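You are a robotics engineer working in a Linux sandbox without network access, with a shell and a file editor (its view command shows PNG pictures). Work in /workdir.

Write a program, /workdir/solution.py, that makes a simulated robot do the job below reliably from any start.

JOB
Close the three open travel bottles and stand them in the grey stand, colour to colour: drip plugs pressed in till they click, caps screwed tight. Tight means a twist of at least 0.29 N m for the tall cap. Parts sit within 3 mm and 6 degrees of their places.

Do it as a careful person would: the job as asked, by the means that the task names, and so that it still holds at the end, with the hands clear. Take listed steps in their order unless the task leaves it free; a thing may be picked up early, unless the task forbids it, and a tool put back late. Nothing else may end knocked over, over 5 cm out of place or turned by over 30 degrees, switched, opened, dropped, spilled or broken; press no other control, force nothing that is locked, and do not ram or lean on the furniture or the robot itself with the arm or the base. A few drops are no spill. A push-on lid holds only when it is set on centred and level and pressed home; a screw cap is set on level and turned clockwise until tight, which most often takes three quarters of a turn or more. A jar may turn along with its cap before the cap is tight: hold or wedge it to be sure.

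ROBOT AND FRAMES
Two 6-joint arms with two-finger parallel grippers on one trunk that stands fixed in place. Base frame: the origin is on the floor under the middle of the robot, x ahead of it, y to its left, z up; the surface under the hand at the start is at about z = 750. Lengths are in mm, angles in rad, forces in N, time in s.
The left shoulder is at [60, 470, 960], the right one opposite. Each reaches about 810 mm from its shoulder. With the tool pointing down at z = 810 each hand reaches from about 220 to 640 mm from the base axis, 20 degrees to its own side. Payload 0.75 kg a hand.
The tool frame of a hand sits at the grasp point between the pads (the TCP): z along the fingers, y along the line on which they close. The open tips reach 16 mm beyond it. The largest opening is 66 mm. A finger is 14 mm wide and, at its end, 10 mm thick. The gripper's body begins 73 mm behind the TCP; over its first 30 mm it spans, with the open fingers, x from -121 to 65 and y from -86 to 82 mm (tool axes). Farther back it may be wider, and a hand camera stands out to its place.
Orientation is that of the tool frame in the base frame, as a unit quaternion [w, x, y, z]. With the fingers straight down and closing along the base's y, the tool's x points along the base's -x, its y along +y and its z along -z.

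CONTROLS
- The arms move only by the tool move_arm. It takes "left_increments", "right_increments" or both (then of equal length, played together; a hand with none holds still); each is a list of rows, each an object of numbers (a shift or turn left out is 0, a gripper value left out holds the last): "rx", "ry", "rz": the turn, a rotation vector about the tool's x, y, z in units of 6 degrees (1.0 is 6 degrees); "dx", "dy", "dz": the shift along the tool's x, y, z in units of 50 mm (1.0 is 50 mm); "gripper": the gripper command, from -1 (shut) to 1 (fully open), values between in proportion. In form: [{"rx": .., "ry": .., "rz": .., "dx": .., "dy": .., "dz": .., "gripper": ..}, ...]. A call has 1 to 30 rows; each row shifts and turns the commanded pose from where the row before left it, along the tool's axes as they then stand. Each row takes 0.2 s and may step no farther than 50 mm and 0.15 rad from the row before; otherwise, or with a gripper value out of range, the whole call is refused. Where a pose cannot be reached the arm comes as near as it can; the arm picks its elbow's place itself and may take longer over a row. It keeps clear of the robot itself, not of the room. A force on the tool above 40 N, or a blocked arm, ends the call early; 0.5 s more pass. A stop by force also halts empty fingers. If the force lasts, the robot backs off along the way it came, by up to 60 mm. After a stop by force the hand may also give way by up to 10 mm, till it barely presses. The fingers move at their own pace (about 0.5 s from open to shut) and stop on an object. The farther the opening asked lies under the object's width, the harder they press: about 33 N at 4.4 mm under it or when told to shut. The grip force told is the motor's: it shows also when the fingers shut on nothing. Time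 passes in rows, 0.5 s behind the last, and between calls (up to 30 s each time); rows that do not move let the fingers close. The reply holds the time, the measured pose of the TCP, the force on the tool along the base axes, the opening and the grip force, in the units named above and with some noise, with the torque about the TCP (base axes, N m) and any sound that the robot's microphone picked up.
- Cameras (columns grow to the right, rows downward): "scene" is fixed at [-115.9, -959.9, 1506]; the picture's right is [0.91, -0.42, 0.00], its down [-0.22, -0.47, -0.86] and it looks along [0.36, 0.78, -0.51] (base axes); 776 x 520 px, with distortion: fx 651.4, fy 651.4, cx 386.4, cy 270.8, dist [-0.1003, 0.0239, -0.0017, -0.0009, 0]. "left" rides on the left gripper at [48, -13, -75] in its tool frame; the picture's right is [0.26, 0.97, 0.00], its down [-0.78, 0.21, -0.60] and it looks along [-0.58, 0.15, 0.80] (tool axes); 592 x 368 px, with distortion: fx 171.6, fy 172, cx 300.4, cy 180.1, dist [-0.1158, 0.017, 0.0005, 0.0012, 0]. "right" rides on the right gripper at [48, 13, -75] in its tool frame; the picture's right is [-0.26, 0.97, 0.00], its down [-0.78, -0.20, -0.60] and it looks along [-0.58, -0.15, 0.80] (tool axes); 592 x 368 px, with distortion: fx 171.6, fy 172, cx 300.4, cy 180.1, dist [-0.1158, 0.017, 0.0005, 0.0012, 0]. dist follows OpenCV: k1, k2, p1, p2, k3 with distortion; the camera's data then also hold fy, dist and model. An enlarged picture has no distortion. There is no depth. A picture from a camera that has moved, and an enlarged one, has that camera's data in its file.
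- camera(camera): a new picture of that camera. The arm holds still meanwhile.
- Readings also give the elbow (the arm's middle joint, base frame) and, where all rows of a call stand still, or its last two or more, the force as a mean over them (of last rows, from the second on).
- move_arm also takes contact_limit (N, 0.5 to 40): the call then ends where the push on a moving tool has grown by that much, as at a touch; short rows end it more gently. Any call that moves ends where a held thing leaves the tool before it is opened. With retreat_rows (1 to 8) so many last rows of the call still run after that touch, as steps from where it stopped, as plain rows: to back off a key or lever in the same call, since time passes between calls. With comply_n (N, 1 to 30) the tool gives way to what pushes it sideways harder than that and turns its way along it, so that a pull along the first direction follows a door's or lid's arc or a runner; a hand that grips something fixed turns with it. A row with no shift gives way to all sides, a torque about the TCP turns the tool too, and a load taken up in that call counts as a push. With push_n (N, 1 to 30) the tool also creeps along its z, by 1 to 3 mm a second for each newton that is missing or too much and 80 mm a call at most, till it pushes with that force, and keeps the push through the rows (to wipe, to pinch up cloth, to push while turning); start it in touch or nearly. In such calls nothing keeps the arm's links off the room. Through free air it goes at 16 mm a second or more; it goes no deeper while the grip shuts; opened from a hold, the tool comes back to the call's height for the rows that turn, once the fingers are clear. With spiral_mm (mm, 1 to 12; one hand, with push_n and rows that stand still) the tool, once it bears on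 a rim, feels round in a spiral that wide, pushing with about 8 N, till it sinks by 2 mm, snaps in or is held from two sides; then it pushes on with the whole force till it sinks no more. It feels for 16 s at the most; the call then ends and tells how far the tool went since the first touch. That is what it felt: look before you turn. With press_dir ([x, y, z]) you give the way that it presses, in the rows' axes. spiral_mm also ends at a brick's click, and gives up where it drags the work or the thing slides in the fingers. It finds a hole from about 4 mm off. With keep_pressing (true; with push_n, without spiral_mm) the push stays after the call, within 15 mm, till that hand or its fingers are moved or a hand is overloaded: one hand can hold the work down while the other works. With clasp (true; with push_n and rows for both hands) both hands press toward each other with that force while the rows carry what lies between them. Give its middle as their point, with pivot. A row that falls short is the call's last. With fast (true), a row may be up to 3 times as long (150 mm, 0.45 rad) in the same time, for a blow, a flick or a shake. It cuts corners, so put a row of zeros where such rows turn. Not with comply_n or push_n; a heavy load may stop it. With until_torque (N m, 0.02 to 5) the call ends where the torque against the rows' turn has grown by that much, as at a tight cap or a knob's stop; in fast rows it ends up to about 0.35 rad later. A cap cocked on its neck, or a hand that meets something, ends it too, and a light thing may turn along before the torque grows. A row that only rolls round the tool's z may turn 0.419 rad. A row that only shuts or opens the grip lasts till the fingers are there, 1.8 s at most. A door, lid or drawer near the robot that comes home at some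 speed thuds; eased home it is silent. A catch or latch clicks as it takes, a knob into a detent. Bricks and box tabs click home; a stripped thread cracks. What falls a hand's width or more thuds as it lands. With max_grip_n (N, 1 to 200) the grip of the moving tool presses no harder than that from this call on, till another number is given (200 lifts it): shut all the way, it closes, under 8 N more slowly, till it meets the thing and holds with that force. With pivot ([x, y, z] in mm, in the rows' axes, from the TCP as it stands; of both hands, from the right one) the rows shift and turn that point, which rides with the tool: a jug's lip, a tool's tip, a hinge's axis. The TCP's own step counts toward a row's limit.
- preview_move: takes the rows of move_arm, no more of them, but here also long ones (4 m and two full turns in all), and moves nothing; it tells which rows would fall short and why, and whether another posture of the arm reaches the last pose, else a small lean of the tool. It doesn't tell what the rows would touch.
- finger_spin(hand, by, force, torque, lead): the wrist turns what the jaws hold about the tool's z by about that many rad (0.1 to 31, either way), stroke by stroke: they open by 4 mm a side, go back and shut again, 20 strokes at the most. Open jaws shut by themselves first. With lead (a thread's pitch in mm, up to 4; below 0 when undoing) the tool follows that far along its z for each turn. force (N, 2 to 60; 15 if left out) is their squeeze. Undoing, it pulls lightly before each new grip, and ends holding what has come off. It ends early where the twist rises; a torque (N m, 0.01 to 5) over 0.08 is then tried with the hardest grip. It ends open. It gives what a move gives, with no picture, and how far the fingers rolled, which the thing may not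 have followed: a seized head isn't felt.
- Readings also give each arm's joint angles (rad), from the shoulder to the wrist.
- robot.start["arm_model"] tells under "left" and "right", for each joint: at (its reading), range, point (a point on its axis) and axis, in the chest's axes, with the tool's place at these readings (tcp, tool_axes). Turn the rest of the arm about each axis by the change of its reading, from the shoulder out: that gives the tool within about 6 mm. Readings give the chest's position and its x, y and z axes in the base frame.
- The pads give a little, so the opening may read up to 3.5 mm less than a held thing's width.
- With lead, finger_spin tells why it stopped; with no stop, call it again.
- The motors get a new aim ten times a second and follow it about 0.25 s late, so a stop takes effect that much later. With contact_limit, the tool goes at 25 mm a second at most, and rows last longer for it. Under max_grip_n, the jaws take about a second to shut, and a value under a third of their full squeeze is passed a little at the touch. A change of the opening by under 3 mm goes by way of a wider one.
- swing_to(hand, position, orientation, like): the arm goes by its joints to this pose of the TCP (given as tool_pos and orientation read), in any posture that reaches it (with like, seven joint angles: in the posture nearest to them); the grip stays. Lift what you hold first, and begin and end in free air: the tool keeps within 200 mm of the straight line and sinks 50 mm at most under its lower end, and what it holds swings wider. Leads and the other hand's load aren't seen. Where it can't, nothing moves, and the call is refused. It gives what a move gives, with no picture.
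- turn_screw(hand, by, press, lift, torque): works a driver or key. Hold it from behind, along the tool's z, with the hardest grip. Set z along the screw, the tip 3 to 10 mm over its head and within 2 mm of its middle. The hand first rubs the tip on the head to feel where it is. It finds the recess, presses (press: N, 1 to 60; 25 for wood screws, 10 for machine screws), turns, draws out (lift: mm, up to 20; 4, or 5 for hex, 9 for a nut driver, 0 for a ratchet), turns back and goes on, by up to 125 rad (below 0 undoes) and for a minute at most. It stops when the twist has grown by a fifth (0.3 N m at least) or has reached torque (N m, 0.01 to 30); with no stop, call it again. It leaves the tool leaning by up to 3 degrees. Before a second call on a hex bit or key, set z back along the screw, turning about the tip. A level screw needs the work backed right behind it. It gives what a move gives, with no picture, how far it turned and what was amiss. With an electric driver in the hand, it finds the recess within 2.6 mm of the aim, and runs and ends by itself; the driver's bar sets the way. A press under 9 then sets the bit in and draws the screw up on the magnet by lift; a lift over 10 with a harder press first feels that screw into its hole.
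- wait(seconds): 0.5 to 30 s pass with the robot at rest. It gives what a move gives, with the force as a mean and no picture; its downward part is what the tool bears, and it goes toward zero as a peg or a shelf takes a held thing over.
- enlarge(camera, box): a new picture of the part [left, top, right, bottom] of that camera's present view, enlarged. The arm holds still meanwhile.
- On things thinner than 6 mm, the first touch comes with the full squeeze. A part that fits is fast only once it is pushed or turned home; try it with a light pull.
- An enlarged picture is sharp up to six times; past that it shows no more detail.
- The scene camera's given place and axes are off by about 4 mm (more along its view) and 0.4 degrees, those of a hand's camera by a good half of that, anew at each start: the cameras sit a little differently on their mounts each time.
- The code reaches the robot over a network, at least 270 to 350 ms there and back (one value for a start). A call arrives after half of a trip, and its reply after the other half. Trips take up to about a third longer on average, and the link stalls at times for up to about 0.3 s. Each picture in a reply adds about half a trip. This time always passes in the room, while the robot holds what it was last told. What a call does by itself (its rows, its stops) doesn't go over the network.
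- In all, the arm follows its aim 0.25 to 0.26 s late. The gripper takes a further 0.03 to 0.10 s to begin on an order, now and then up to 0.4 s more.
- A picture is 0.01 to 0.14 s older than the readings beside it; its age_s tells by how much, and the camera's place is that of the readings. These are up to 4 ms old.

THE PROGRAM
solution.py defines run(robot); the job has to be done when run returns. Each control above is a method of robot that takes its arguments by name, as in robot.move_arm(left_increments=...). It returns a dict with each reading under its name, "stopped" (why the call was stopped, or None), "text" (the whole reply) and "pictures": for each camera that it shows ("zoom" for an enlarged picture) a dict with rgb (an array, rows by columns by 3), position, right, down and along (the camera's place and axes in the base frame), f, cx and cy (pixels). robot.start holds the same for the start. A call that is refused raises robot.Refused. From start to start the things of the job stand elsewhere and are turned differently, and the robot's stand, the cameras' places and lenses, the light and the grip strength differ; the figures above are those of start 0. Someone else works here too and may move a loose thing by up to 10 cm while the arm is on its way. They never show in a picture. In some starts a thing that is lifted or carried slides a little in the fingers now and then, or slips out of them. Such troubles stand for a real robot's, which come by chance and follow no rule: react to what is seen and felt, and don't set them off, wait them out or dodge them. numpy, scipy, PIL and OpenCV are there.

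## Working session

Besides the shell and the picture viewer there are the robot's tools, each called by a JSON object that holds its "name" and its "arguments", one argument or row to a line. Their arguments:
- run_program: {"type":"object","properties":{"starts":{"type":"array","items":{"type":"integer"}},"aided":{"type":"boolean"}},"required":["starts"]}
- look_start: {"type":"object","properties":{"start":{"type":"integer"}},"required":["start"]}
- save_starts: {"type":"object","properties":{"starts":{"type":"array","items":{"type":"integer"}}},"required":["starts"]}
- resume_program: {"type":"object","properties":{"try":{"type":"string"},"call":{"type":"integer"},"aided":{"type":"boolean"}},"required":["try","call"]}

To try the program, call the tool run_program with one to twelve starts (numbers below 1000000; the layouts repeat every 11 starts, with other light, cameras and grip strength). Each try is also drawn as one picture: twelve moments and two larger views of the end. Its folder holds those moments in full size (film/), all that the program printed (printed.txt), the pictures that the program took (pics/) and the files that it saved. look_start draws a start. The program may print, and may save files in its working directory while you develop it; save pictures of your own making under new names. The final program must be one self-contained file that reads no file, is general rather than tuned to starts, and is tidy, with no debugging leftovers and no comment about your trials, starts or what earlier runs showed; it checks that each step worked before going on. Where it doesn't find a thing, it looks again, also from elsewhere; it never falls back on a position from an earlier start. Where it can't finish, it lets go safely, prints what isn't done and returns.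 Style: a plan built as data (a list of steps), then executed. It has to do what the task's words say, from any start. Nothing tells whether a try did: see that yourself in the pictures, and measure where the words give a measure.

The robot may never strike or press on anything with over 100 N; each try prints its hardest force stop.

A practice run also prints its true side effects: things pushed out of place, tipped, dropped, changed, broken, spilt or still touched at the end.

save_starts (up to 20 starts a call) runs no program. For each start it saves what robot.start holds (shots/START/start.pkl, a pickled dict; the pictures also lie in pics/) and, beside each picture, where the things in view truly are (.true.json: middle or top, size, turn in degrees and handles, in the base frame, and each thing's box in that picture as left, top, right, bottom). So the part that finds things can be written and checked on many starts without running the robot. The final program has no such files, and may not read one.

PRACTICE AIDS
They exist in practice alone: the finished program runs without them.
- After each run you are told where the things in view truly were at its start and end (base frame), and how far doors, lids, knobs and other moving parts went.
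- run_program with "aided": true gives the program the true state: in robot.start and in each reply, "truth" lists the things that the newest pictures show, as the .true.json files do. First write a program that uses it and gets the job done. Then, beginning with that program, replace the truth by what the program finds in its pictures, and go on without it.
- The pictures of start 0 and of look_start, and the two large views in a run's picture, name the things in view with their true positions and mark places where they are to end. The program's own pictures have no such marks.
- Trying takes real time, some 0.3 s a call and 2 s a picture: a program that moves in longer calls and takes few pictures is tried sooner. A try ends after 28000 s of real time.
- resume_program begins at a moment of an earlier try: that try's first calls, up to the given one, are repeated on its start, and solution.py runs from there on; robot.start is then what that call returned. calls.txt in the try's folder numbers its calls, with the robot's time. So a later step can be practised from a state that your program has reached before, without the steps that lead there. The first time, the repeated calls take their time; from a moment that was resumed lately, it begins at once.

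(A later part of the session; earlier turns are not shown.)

{"name": "run_program", "arguments": {
  "starts": [26,42,44,45,46,47,48,49,50,51,52,54],
  "aided": true
}}

```text
start 26: the program ran to its end; ended at 2322 s after 1616 calls; force stops 0; side effects: spilled 12 ml or g; something was spilt; picture: runs/017_start26/film.png
truly, at the start (base frame, mm): blue-banded bottle middle [439.0, 164.0, 796.0], turned -116.0 degrees; pink-banded bottle middle [644.0, -90.0, 796.0], turned 123.0 degrees; green-banded bottle middle [596.0, 128.0, 796.0], turned -35.0 degrees; drip plug middle [526.0, -396.0, 761.0], turned -110.0 degrees; tall cap middle [362.0, 115.0, 766.0], turned -76.0 degrees; drip plug middle [625.0, 9.0, 761.0], turned 39.0 degrees; tall cap middle [325.0, -109.0, 764.0], turned -80.0 degrees; drip plug middle [559.0, -194.0, 767.0], turned 75.0 degrees; tall cap middle [326.0, 14.0, 764.0], turned 82.0 degrees; bottle stand middle [448.0, -111.0, 769.0], turned -90.0 degrees; bottle board middle [483.0, -121.0, 758.0], turned -90.0 degrees; lens box middle [408.0, 385.0, 759.0], turned -86.0 degrees; wipes box middle [513.0, 380.0, 758.0], turned -95.0 degrees
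truly, at the end (base frame, mm): blue-banded bottle middle [447.0, -52.0, 808.0], turned -165.0 degrees; pink-banded bottle middle [447.0, -111.0, 808.0], turned 61.0 degrees; tall cap middle [447.0, -52.0, 856.0], turned -169.0 degrees; tall cap middle [447.0, -111.0, 856.0], turned -34.0 degrees; lens box middle [408.0, 385.0, 759.0], turned -86.0 degrees; washed cap middle [411.0, -585.0, 767.0], turned -90.0 degrees; washed cap middle [411.0, -645.0, 767.0], turned -90.0 degrees; wipes box middle [513.0, 380.0, 758.0], turned -95.0 degrees; short peg middle [518.0, -600.0, 780.0], turned -90.0 degrees; washed cap middle [411.0, -705.0, 767.0], turned -90.0 degrees; long peg middle [593.0, -585.0, 795.0], turned -90.0 degrees; peg board middle [503.0, -645.0, 764.0], turned -90.0 degrees
Setback while trying to press the green drip plug in till it clicks: the green plug is not where it was
Setback while trying to set the green cap on its bottle: the green cap has its opening at the other end
Setback while trying to set the green cap on its bottle: the green cap has its opening at the other end
Setback while trying to move the green bottle to its own hole: the green bottle has slipped out of the fingers
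Setback while trying to move the green bottle to its own hole: the green bottle is not in sight
Setback while trying to move the green bottle to its own hole: the green bottle is not in sight
Setback while trying to move the green bottle to its own hole: the green bottle is not in sight
Setback while trying to move the green bottle to its own hole: the green bottle is not in sight
Setback while trying to move the green bottle to its own hole: the green bottle is not in sight
Setback while trying to move the green bottle to its own hole: the green bottle is not in sight
Setback while trying to move the green bottle to its own hole: the green bottle is not in sight
Setback while trying to move the green bottle to its own hole: the green bottle is not in sight
Setback while trying to move the green bottle to its own hole: the green bottle is not in sight
Not done: move the green bottle to its own hole

start 42: the program ran to its end; ended at 1217 s after 764 calls; force stops 0; side effects: none; picture: runs/017_start42/film.png
truly, at the start (base frame, mm): blue-banded bottle middle [577.0, 123.0, 796.0], turned -132.0 degrees; pink-banded bottle middle [362.0, 310.0, 796.0], turned -84.0 degrees; green-banded bottle middle [544.0, 270.0, 796.0], turned 147.0 degrees; drip plug middle [518.0, 66.0, 767.0], turned -14.0 degrees; tall cap middle [468.0, 82.0, 772.0], turned 12.0 degrees; drip plug middle [344.0, -207.0, 759.0], turned 9.0 degrees; tall cap middle [618.0, -183.0, 766.0], turned 50.0 degrees; drip plug middle [604.0, -2.0, 761.0], turned -81.0 degrees; tall cap middle [479.0, -269.0, 766.0], turned 164.0 degrees; bottle stand middle [398.0, 39.0, 769.0], turned -90.0 degrees; bottle board middle [433.0, 29.0, 758.0], turned -90.0 degrees; washed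 cap middle [361.0, -435.0, 767.0], turned -90.0 degrees; short peg middle [468.0, -450.0, 780.0], turned -90.0 degrees; lens box middle [358.0, 535.0, 759.0], turned -86.0 degrees; bottle brush middle [428.0, -495.0, 812.0], turned -90.0 degrees; wipes box middle [463.0, 530.0, 758.0], turned -95.0 degrees
truly, at the end (base frame, mm): blue-banded bottle middle [402.0, 102.0, 808.0], turned -153.0 degrees; pink-banded bottle middle [401.0, 43.0, 808.0], turned -137.0 degrees; green-banded bottle middle [401.0, -17.0, 808.0], turned 88.0 degrees; tall cap middle [402.0, 102.0, 856.0], turned -128.0 degrees; tall cap middle [401.0, 43.0, 856.0], turned -19.0 degrees; tall cap middle [401.0, -17.0, 856.0], turned 143.0 degrees; bottle brush middle [428.0, -495.0, 812.0], turned -90.0 degrees; washed cap middle [361.0, -435.0, 767.0], turned -90.0 degrees; washed cap middle [361.0, -495.0, 767.0], turned -90.0 degrees; washed cap middle [361.0, -555.0, 767.0], turned -90.0 degrees; lens box middle [358.0, 535.0, 759.0], turned -86.0 degrees; short peg middle [468.0, -450.0, 780.0], turned -90.0 degrees; short peg middle [468.0, -540.0, 780.0], turned -90.0 degrees; peg board middle [453.0, -495.0, 764.0], turned -90.0 degrees; wipes box middle [463.0, 530.0, 758.0], turned -95.0 degrees; long peg middle [543.0, -435.0, 795.0], turned -90.0 degrees
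All three bottles are closed and stand in their holes.

start 44: the program ran to its end; ended at 1339 s after 830 calls; force stops 0; side effects: none; picture: runs/017_start44/film.png
truly, at the start (base frame, mm): blue-banded bottle middle [559.0, -31.0, 796.0], turned 63.0 degrees; pink-banded bottle middle [459.0, 182.0, 802.0], turned 126.0 degrees; green-banded bottle middle [384.0, 176.0, 802.0], turned 137.0 degrees; drip plug middle [404.0, -187.0, 768.0], turned 160.0 degrees; tall cap middle [284.0, 272.0, 766.0], turned -178.0 degrees; drip plug middle [480.0, -15.0, 767.0], turned 162.0 degrees; tall cap middle [434.0, -137.0, 772.0], turned 139.0 degrees; drip plug middle [449.0, 99.0, 767.0], turned -168.0 degrees; tall cap middle [318.0, -265.0, 764.0], turned -2.0 degrees; bottle stand middle [348.0, -11.0, 769.0], turned -90.0 degrees; bottle board middle [383.0, -21.0, 758.0], turned -90.0 degrees; lens box middle [308.0, 485.0, 759.0], turned -86.0 degrees; wipes box middle [413.0, 480.0, 758.0], turned -95.0 degrees
truly, at the end (base frame, mm): blue-banded bottle middle [349.0, 46.0, 808.0], turned -57.0 degrees; pink-banded bottle middle [349.0, -14.0, 808.0], turned 94.0 degrees; green-banded bottle middle [349.0, -74.0, 808.0], turned 122.0 degrees; tall cap middle [349.0, 46.0, 856.0], turned 76.0 degrees; tall cap middle [349.0, -14.0, 856.0], turned 91.0 degrees; tall cap middle [349.0, -74.0, 856.0], turned -49.0 degrees; bottle brush middle [378.0, -545.0, 812.0], turned -90.0 degrees; washed cap middle [311.0, -485.0, 767.0], turned -90.0 degrees; short peg middle [418.0, -500.0, 780.0], turned -90.0 degrees; washed cap middle [311.0, -545.0, 767.0], turned -90.0 degrees; lens box middle [308.0, 485.0, 759.0], turned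 -86.0 degrees; long peg middle [493.0, -485.0, 795.0], turned -90.0 degrees; wipes box middle [413.0, 480.0, 758.0], turned -95.0 degrees; long peg middle [493.0, -545.0, 795.0], turned -90.0 degrees; short peg middle [418.0, -590.0, 780.0], turned -90.0 degrees; peg board middle [403.0, -545.0, 764.0], turned -90.0 degrees
Setback while trying to press the blue drip plug in till it clicks: the blue plug is not where it was
All three bottles are closed and stand in their holes.

start 45: the program ran to its end; ended at 1391 s after 833 calls; force stops 0; side effects: none; picture: runs/017_start45/film.png
truly, at the start (base frame, mm): blue-banded bottle middle [399.0, 142.0, 796.0], turned 174.0 degrees; pink-banded bottle middle [437.0, -260.0, 802.0], turned -65.0 degrees; green-banded bottle middle [546.0, -169.0, 802.0], turned -29.0 degrees; drip plug middle [447.0, -361.0, 759.0], turned -141.0 degrees; tall cap middle [589.0, -53.0, 766.0], turned -98.0 degrees; drip plug middle [458.0, -42.0, 767.0], turned 66.0 degrees; tall cap middle [313.0, -300.0, 772.0], turned 130.0 degrees; drip plug middle [330.0, -152.0, 767.0], turned -41.0 degrees; tall cap middle [455.0, 64.0, 772.0], turned -22.0 degrees; bottle stand middle [398.0, -111.0, 769.0], turned -90.0 degrees; bottle board middle [433.0, -121.0, 758.0], turned -90.0 degrees; washed cap middle [361.0, -585.0, 767.0], turned -90.0 degrees; long peg middle [543.0, -585.0, 795.0], turned -90.0 degrees; short peg middle [468.0, -600.0, 780.0], turned -90.0 degrees; bottle brush middle [428.0, -645.0, 812.0], turned -90.0 degrees; bottle leaflet middle [771.0, -93.0, 883.0], turned -92.0 degrees
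truly, at the end (base frame, mm): blue-banded bottle middle [400.0, -51.0, 808.0], turned 161.0 degrees; pink-banded bottle middle [399.0, -112.0, 808.0], turned -19.0 degrees; green-banded bottle middle [399.0, -170.0, 808.0], turned -15.0 degrees; tall cap middle [400.0, -51.0, 856.0], turned -156.0 degrees; tall cap middle [399.0, -112.0, 856.0], turned 56.0 degrees; tall cap middle [399.0, -170.0, 856.0], turned -105.0 degrees; bottle brush middle [428.0, -645.0, 812.0], turned -90.0 degrees; washed cap middle [361.0, -585.0, 767.0], turned -90.0 degrees; lens box middle [358.0, 385.0, 759.0], turned -86.0 degrees; short peg middle [468.0, -600.0, 780.0], turned -90.0 degrees; wipes box middle [463.0, 380.0, 758.0], turned -95.0 degrees; washed cap middle [361.0, -645.0, 767.0], turned -90.0 degrees; long peg middle [543.0, -585.0, 795.0], turned -90.0 degrees; peg board middle [453.0, -645.0, 764.0], turned -90.0 degrees; washed cap middle [361.0, -705.0, 767.0], turned -90.0 degrees; long peg middle [543.0, -645.0, 795.0], turned -90.0 degrees
All three bottles are closed and stand in their holes.

start 46: the program ran to its end; ended at 1285 s after 789 calls; force stops 0; side effects: none; picture: runs/017_start46/film.png
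truly, at the start (base frame, mm): blue-banded bottle middle [423.0, 88.0, 802.0], turned 103.0 degrees; pink-banded bottle middle [513.0, 137.0, 802.0], turned -147.0 degrees; green-banded bottle middle [585.0, -69.0, 796.0], turned 155.0 degrees; drip plug middle [638.0, -265.0, 761.0], turned -88.0 degrees; tall cap middle [459.0, -116.0, 772.0], turned -99.0 degrees; drip plug middle [498.0, -182.0, 767.0], turned 104.0 degrees; tall cap middle [586.0, 31.0, 766.0], turned 61.0 degrees; drip plug middle [411.0, -359.0, 761.0], turned -115.0 degrees; tall cap middle [295.0, -86.0, 770.0], turned -10.0 degrees; bottle stand middle [398.0, -61.0, 769.0], turned -90.0 degrees; bottle board middle [433.0, -71.0, 758.0], turned -90.0 degrees; lens box middle [358.0, 435.0, 759.0], turned -86.0 degrees; washed cap middle [361.0, -535.0, 767.0], turned -90.0 degrees; wipes box middle [463.0, 430.0, 758.0], turned -95.0 degrees; short peg middle [468.0, -550.0, 780.0], turned -90.0 degrees; long peg middle [543.0, -535.0, 795.0], turned -90.0 degrees
truly, at the end (base frame, mm): blue-banded bottle middle [401.0, -5.0, 808.0], turned 76.0 degrees; pink-banded bottle middle [400.0, -65.0, 808.0], turned -168.0 degrees; green-banded bottle middle [401.0, -125.0, 808.0], turned 136.0 degrees; tall cap middle [401.0, -5.0, 856.0], turned 51.0 degrees; tall cap middle [400.0, -65.0, 856.0], turned -50.0 degrees; tall cap middle [401.0, -125.0, 856.0], turned -37.0 degrees; bottle brush middle [428.0, -595.0, 812.0], turned -90.0 degrees; washed cap middle [361.0, -535.0, 767.0], turned -90.0 degrees; lens box middle [358.0, 435.0, 759.0], turned -86.0 degrees; washed cap middle [361.0, -595.0, 767.0], turned -90.0 degrees; short peg middle [468.0, -550.0, 780.0], turned -90.0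 degrees; wipes box middle [463.0, 430.0, 758.0], turned -95.0 degrees; long peg middle [543.0, -535.0, 795.0], turned -90.0 degrees; washed cap middle [361.0, -655.0, 767.0], turned -90.0 degrees; peg board middle [453.0, -595.0, 764.0], turned -90.0 degrees; long peg middle [543.0, -595.0, 795.0], turned -90.0 degrees
Setback while trying to press the pink drip plug in till it clicks: the fingers did not close on the pink plug
All three bottles are closed and stand in their holes.

start 47: the program ran to its end; ended at 1325 s after 766 calls; force stops 0; side effects: none; picture: runs/017_start47/film.png
truly, at the start (base frame, mm): blue-banded bottle middle [598.0, 108.0, 796.0], turned 38.0 degrees; pink-banded bottle middle [451.0, 97.0, 802.0], turned -117.0 degrees; green-banded bottle middle [520.0, 33.0, 802.0], turned 36.0 degrees; drip plug middle [467.0, -188.0, 767.0], turned -25.0 degrees; tall cap middle [297.0, -17.0, 770.0], turned -76.0 degrees; drip plug middle [278.0, -130.0, 759.0], turned -119.0 degrees; tall cap middle [583.0, -206.0, 766.0], turned 97.0 degrees; drip plug middle [332.0, -307.0, 759.0], turned -172.0 degrees; tall cap middle [513.0, -30.0, 772.0], turned -148.0 degrees; bottle stand middle [398.0, -61.0, 769.0], turned -90.0 degrees; bottle board middle [433.0, -71.0, 758.0], turned -90.0 degrees; lens box middle [358.0, 435.0, 759.0], turned -86.0 degrees; wipes box middle [463.0, 430.0, 758.0], turned -95.0 degrees
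truly, at the end (base frame, mm): blue-banded bottle middle [399.0, -4.0, 808.0], turned 11.0 degrees; pink-banded bottle middle [399.0, -64.0, 808.0], turned -118.0 degrees; green-banded bottle middle [399.0, -124.0, 808.0], turned 9.0 degrees; tall cap middle [399.0, -4.0, 856.0], turned -120.0 degrees; tall cap middle [399.0, -64.0, 856.0], turned 35.0 degrees; tall cap middle [399.0, -124.0, 856.0], turned 133.0 degrees; bottle brush middle [428.0, -595.0, 812.0], turned -90.0 degrees; washed cap middle [361.0, -535.0, 767.0], turned -90.0 degrees; lens box middle [358.0, 435.0, 759.0], turned -86.0 degrees; washed cap middle [361.0, -595.0, 767.0], turned -90.0 degrees; short peg middle [468.0, -550.0, 780.0], turned -90.0 degrees; wipes box middle [463.0, 430.0, 758.0], turned -95.0 degrees; long peg middle [543.0, -535.0, 795.0], turned -90.0 degrees; washed cap middle [361.0, -655.0, 767.0], turned -90.0 degrees; peg board middle [453.0, -595.0, 764.0], turned -90.0 degrees; short peg middle [468.0, -640.0, 780.0], turned -90.0 degrees
All three bottles are closed and stand in their holes.

start 48: the program ran to its end; ended at 1373 s after 841 calls; force stops 0; side effects: none; picture: runs/017_start48/film.png
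truly, at the start (base frame, mm): blue-banded bottle middle [439.0, 163.0, 796.0], turned -116.0 degrees; pink-banded bottle middle [644.0, -90.0, 796.0], turned 123.0 degrees; green-banded bottle middle [596.0, 128.0, 796.0], turned -35.0 degrees; drip plug middle [526.0, -396.0, 761.0], turned -110.0 degrees; tall cap middle [362.0, 115.0, 766.0], turned -76.0 degrees; drip plug middle [625.0, 8.0, 761.0], turned 39.0 degrees; tall cap middle [325.0, -109.0, 764.0], turned -80.0 degrees; drip plug middle [559.0, -194.0, 767.0], turned 75.0 degrees; tall cap middle [326.0, 14.0, 764.0], turned 82.0 degrees; bottle stand middle [448.0, -111.0, 769.0], turned -90.0 degrees; bottle board middle [483.0, -121.0, 758.0], turned -90.0 degrees; lens box middle [408.0, 385.0, 759.0], turned -86.0 degrees; wipes box middle [513.0, 380.0, 758.0], turned -95.0 degrees
truly, at the end (base frame, mm): blue-banded bottle middle [449.0, -55.0, 808.0], turned -164.0 degrees; pink-banded bottle middle [450.0, -114.0, 808.0], turned 60.0 degrees; green-banded bottle middle [449.0, -173.0, 808.0], turned -17.0 degrees; tall cap middle [449.0, -55.0, 856.0], turned -153.0 degrees; tall cap middle [450.0, -114.0, 856.0], turned -34.0 degrees; tall cap middle [449.0, -173.0, 856.0], turned 78.0 degrees; lens box middle [408.0, 385.0, 759.0], turned -86.0 degrees; washed cap middle [411.0, -585.0, 767.0], turned -90.0 degrees; washed cap middle [411.0, -645.0, 767.0], turned -90.0 degrees; wipes box middle [513.0, 380.0, 758.0], turned -95.0 degrees; short peg middle [518.0, -600.0, 780.0], turned -90.0 degrees; washed cap middle [411.0, -705.0, 767.0], turned -90.0 degrees; long peg middle [593.0, -585.0, 795.0], turned -90.0 degrees; peg board middle [503.0, -645.0, 764.0], turned -90.0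 degrees; long peg middle [593.0, -645.0, 795.0], turned -90.0 degrees
Setback while trying to set the green cap on its bottle: the right arm has no clear way
All three bottles are closed and stand in their holes.

start 49: the program ran to its end; ended at 1245 s after 781 calls; force stops 0; side effects: none; picture: runs/017_start49/film.png
truly, at the start (base frame, mm): blue-banded bottle middle [327.0, 251.0, 802.0], turned -156.0 degrees; pink-banded bottle middle [615.0, 145.0, 796.0], turned 13.0 degrees; green-banded bottle middle [339.0, 349.0, 796.0], turned -149.0 degrees; drip plug middle [330.0, 129.0, 767.0], turned -94.0 degrees; tall cap middle [594.0, 40.0, 764.0], turned 88.0 degrees; drip plug middle [328.0, -25.0, 767.0], turned 60.0 degrees; tall cap middle [501.0, 97.0, 772.0], turned 65.0 degrees; drip plug middle [458.0, 4.0, 767.0], turned -23.0 degrees; tall cap middle [495.0, -72.0, 772.0], turned 55.0 degrees; bottle stand middle [398.0, 89.0, 769.0], turned -90.0 degrees; bottle board middle [433.0, 79.0, 758.0], turned -90.0 degrees; lens box middle [358.0, 585.0, 759.0], turned -86.0 degrees; wipes box middle [463.0, 580.0, 758.0], turned -95.0 degrees; washed cap middle [361.0, -385.0, 767.0], turned -90.0 degrees
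truly, at the end (base frame, mm): blue-banded bottle middle [401.0, 151.0, 808.0], turned -160.0 degrees; pink-banded bottle middle [401.0, 92.0, 808.0], turned -10.0 degrees; green-banded bottle middle [400.0, 33.0, 808.0], turned 167.0 degrees; tall cap middle [401.0, 151.0, 856.0], turned -65.0 degrees; tall cap middle [401.0, 92.0, 856.0], turned -54.0 degrees; tall cap middle [400.0, 33.0, 856.0], turned -25.0 degrees; bottle brush middle [428.0, -445.0, 812.0], turned -90.0 degrees; washed cap middle [361.0, -445.0, 767.0], turned -90.0 degrees; washed cap middle [361.0, -505.0, 767.0], turned -90.0 degrees; washed cap middle [361.0, -385.0, 767.0], turned -90.0 degrees; short peg middle [468.0, -490.0, 780.0], turned -90.0 degrees; short peg middle [468.0, -400.0, 780.0], turned -90.0 degrees; lens box middle [358.0, 585.0, 759.0], turned -86.0 degrees; peg board middle [453.0, -445.0, 764.0], turned -90.0 degrees; long peg middle [543.0, -445.0, 795.0], turned -90.0 degrees; long peg middle [543.0, -505.0, 795.0], turned -90.0 degrees
All three bottles are closed and stand in their holes.

start 50: the program ran to its end; ended at 2044 s after 1502 calls; force stops 0; side effects: none; picture: runs/017_start50/film.png
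truly, at the start (base frame, mm): blue-banded bottle middle [626.0, 81.0, 796.0], turned 8.0 degrees; pink-banded bottle middle [524.0, 276.0, 802.0], turned -111.0 degrees; green-banded bottle middle [460.0, 298.0, 802.0], turned 115.0 degrees; drip plug middle [284.0, 259.0, 761.0], turned 180.0 degrees; tall cap middle [486.0, -132.0, 766.0], turned 108.0 degrees; drip plug middle [568.0, -9.0, 764.0], turned -61.0 degrees; tall cap middle [290.0, 81.0, 766.0], turned -6.0 degrees; drip plug middle [550.0, 123.0, 767.0], turned 137.0 degrees; tall cap middle [539.0, -149.0, 766.0], turned -18.0 degrees; bottle stand middle [398.0, 139.0, 769.0], turned -90.0 degrees; bottle board middle [433.0, 129.0, 758.0], turned -90.0 degrees; washed cap middle [361.0, -335.0, 767.0], turned -90.0 degrees; washed cap middle [361.0, -395.0, 767.0], turned -90.0 degrees; short peg middle [468.0, -350.0, 780.0], turned -90.0 degrees
truly, at the end (base frame, mm): blue-banded bottle middle [366.0, 403.0, 18.0], turned 78.0 degrees; pink-banded bottle middle [402.0, 144.0, 808.0], turned -148.0 degrees; green-banded bottle middle [402.0, 83.0, 808.0], turned 63.0 degrees; tall cap middle [402.0, 144.0, 856.0], turned -81.0 degrees; tall cap middle [402.0, 83.0, 856.0], turned -60.0 degrees; bottle brush middle [428.0, -395.0, 812.0], turned -90.0 degrees; washed cap middle [361.0, -455.0, 767.0], turned -90.0 degrees; washed cap middle [361.0, -395.0, 767.0], turned -90.0 degrees; short peg middle [468.0, -440.0, 780.0], turned -90.0 degrees; washed cap middle [361.0, -335.0, 767.0], turned -90.0 degrees; short peg middle [468.0, -350.0, 780.0], turned -90.0 degrees; peg board middle [453.0, -395.0, 764.0], turned -90.0 degrees; long peg middle [543.0, -455.0, 795.0], turned -90.0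 degrees; long peg middle [543.0, -395.0, 795.0], turned -90.0 degrees; lens box middle [358.0, 635.0, 759.0], turned -86.0 degrees; wipes box middle [463.0, 630.0, 758.0], turned -95.0 degrees
Setback while trying to move the blue bottle to its own hole: the blue bottle has slipped out of the fingers
Setback while trying to move the blue bottle to its own hole: the blue bottle is not in sight
Setback while trying to move the blue bottle to its own hole: the blue bottle is not in sight
Setback while trying to move the blue bottle to its own hole: the blue bottle is not in sight
Setback while trying to move the blue bottle to its own hole: the blue bottle is not in sight
Setback while trying to move the blue bottle to its own hole: the blue bottle is not in sight
Setback while trying to move the blue bottle to its own hole: the blue bottle is not in sight
Setback while trying to move the blue bottle to its own hole: the blue bottle is not in sight
Setback while trying to move the blue bottle to its own hole: the blue bottle is not in sight
Setback while trying to move the blue bottle to its own hole: the blue bottle is not in sight
Not done: move the blue bottle to its own hole

start 51: the program ran to its end; ended at 1360 s after 853 calls; force stops 0; side effects: none; picture: runs/017_start51/film.png
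truly, at the start (base frame, mm): blue-banded bottle middle [463.0, -363.0, 796.0], turned 142.0 degrees; pink-banded bottle middle [646.0, 8.0, 796.0], turned -3.0 degrees; green-banded bottle middle [365.0, 83.0, 802.0], turned 87.0 degrees; drip plug middle [332.0, 14.0, 759.0], turned -156.0 degrees; tall cap middle [589.0, -220.0, 772.0], turned 177.0 degrees; drip plug middle [619.0, 93.0, 764.0], turned 50.0 degrees; tall cap middle [425.0, -302.0, 766.0], turned 98.0 degrees; drip plug middle [507.0, -18.0, 767.0], turned -176.0 degrees; tall cap middle [633.0, -85.0, 766.0], turned 8.0 degrees; bottle stand middle [448.0, -61.0, 769.0], turned -90.0 degrees; bottle board middle [483.0, -71.0, 758.0], turned -90.0 degrees; washed cap middle [411.0, -535.0, 767.0], turned -90.0 degrees; bottle brush middle [478.0, -595.0, 812.0], turned -90.0 degrees; short peg middle [518.0, -550.0, 780.0], turned -90.0 degrees; washed cap middle [411.0, -595.0, 767.0], turned -90.0 degrees; long peg middle [593.0, -535.0, 795.0], turned -90.0 degrees
truly, at the end (base frame, mm): blue-banded bottle middle [448.0, -2.0, 808.0], turned -150.0 degrees; pink-banded bottle middle [449.0, -63.0, 808.0], turned -44.0 degrees; green-banded bottle middle [449.0, -122.0, 808.0], turned 77.0 degrees; tall cap middle [448.0, -2.0, 856.0], turned 96.0 degrees; tall cap middle [449.0, -63.0, 856.0], turned 60.0 degrees; tall cap middle [449.0, -122.0, 856.0], turned -23.0 degrees; bottle brush middle [478.0, -595.0, 812.0], turned -90.0 degrees; washed cap middle [411.0, -535.0, 767.0], turned -90.0 degrees; lens box middle [408.0, 435.0, 759.0], turned -86.0 degrees; washed cap middle [411.0, -595.0, 767.0], turned -90.0 degrees; short peg middle [518.0, -550.0, 780.0], turned -90.0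 degrees; wipes box middle [513.0, 430.0, 758.0], turned -95.0 degrees; washed cap middle [411.0, -655.0, 767.0], turned -90.0 degrees; peg board middle [503.0, -595.0, 764.0], turned -90.0 degrees; long peg middle [593.0, -535.0, 795.0], turned -90.0 degrees; short peg middle [518.0, -640.0, 780.0], turned -90.0 degrees
All three bottles are closed and stand in their holes.

start 52: the program ran to its end; ended at 1102 s after 691 calls; force stops 0; side effects: none; picture: runs/017_start52/film.png
truly, at the start (base frame, mm): blue-banded bottle middle [496.0, 173.0, 802.0], turned -158.0 degrees; pink-banded bottle middle [587.0, -118.0, 796.0], turned 1.0 degrees; green-banded bottle middle [331.0, 263.0, 796.0], turned 8.0 degrees; drip plug middle [312.0, -137.0, 767.0], turned 0.0 degrees; tall cap middle [324.0, -4.0, 772.0], turned -61.0 degrees; drip plug middle [517.0, -296.0, 761.0], turned 75.0 degrees; tall cap middle [536.0, 61.0, 772.0], turned 56.0 degrees; drip plug middle [519.0, -75.0, 767.0], turned 125.0 degrees; tall cap middle [314.0, -184.0, 772.0], turned -105.0 degrees; bottle stand middle [398.0, -11.0, 769.0], turned -90.0 degrees; bottle board middle [433.0, -21.0, 758.0], turned -90.0 degrees; lens box middle [358.0, 485.0, 759.0], turned -86.0 degrees; wipes box middle [463.0, 480.0, 758.0], turned -95.0 degrees; bottle leaflet middle [754.0, -125.0, 883.0], turned -81.0 degrees
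truly, at the end (base frame, mm): blue-banded bottle middle [400.0, 46.0, 808.0], turned 166.0 degrees; pink-banded bottle middle [401.0, -13.0, 808.0], turned -76.0 degrees; green-banded bottle middle [401.0, -72.0, 808.0], turned -105.0 degrees; tall cap middle [400.0, 46.0, 856.0], turned 154.0 degrees; tall cap middle [401.0, -13.0, 856.0], turned -50.0 degrees; tall cap middle [401.0, -72.0, 856.0], turned 172.0 degrees; bottle brush middle [428.0, -545.0, 812.0], turned -90.0 degrees; washed cap middle [361.0, -485.0, 767.0], turned -90.0 degrees; washed cap middle [361.0, -545.0, 767.0], turned -90.0 degrees; lens box middle [358.0, 485.0, 759.0], turned -86.0 degrees; short peg middle [468.0, -500.0, 780.0], turned -90.0 degrees; washed cap middle [361.0, -605.0, 767.0], turned -90.0 degrees; wipes box middle [463.0, 480.0, 758.0], turned -95.0 degrees; short peg middle [468.0, -590.0, 780.0], turned -90.0 degrees; peg board middle [453.0, -545.0, 764.0], turned -90.0 degrees; long peg middle [543.0, -485.0, 795.0], turned -90.0 degrees
All three bottles are closed and stand in their holes.

start 54: the program ran to its end; ended at 1405 s after 813 calls; force stops 0; side effects: none; picture: runs/017_start54/film.png
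truly, at the start (base frame, mm): blue-banded bottle middle [593.0, -108.0, 796.0], turned -132.0 degrees; pink-banded bottle middle [535.0, 229.0, 802.0], turned 144.0 degrees; green-banded bottle middle [540.0, 77.0, 802.0], turned 129.0 degrees; drip plug middle [414.0, -110.0, 759.0], turned -34.0 degrees; tall cap middle [463.0, 21.0, 772.0], turned 98.0 degrees; drip plug middle [518.0, 175.0, 767.0], turned 97.0 degrees; tall cap middle [465.0, 94.0, 772.0], turned 67.0 degrees; drip plug middle [498.0, -103.0, 759.0], turned -17.0 degrees; tall cap middle [316.0, 29.0, 772.0], turned -57.0 degrees; bottle stand middle [398.0, 139.0, 769.0], turned -90.0 degrees; bottle board middle [433.0, 129.0, 758.0], turned -90.0 degrees; washed cap middle [361.0, -335.0, 767.0], turned -90.0 degrees; bottle brush middle [428.0, -395.0, 812.0], turned -90.0 degrees; short peg middle [468.0, -350.0, 780.0], turned -90.0 degrees; washed cap middle [361.0, -395.0, 767.0], turned -90.0 degrees; long peg middle [543.0, -335.0, 795.0], turned -90.0 degrees
truly, at the end (base frame, mm): blue-banded bottle middle [402.0, 202.0, 808.0], turned -136.0 degrees; pink-banded bottle middle [402.0, 141.0, 808.0], turned 91.0 degrees; green-banded bottle middle [402.0, 82.0, 808.0], turned -146.0 degrees; tall cap middle [402.0, 202.0, 856.0], turned 6.0 degrees; tall cap middle [402.0, 141.0, 856.0], turned -45.0 degrees; tall cap middle [402.0, 82.0, 856.0], turned -100.0 degrees; bottle brush middle [428.0, -395.0, 812.0], turned -90.0 degrees; washed cap middle [361.0, -455.0, 767.0], turned -90.0 degrees; washed cap middle [361.0, -395.0, 767.0], turned -90.0 degrees; short peg middle [468.0, -440.0, 780.0], turned -90.0 degrees; washed cap middle [361.0, -335.0, 767.0], turned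 -90.0 degrees; short peg middle [468.0, -350.0, 780.0], turned -90.0 degrees; peg board middle [453.0, -395.0, 764.0], turned -90.0 degrees; long peg middle [543.0, -455.0, 795.0], turned -90.0 degrees; lens box middle [358.0, 635.0, 759.0], turned -86.0 degrees; long peg middle [543.0, -395.0, 795.0], turned -90.0 degrees
All three bottles are closed and stand in their holes.
```

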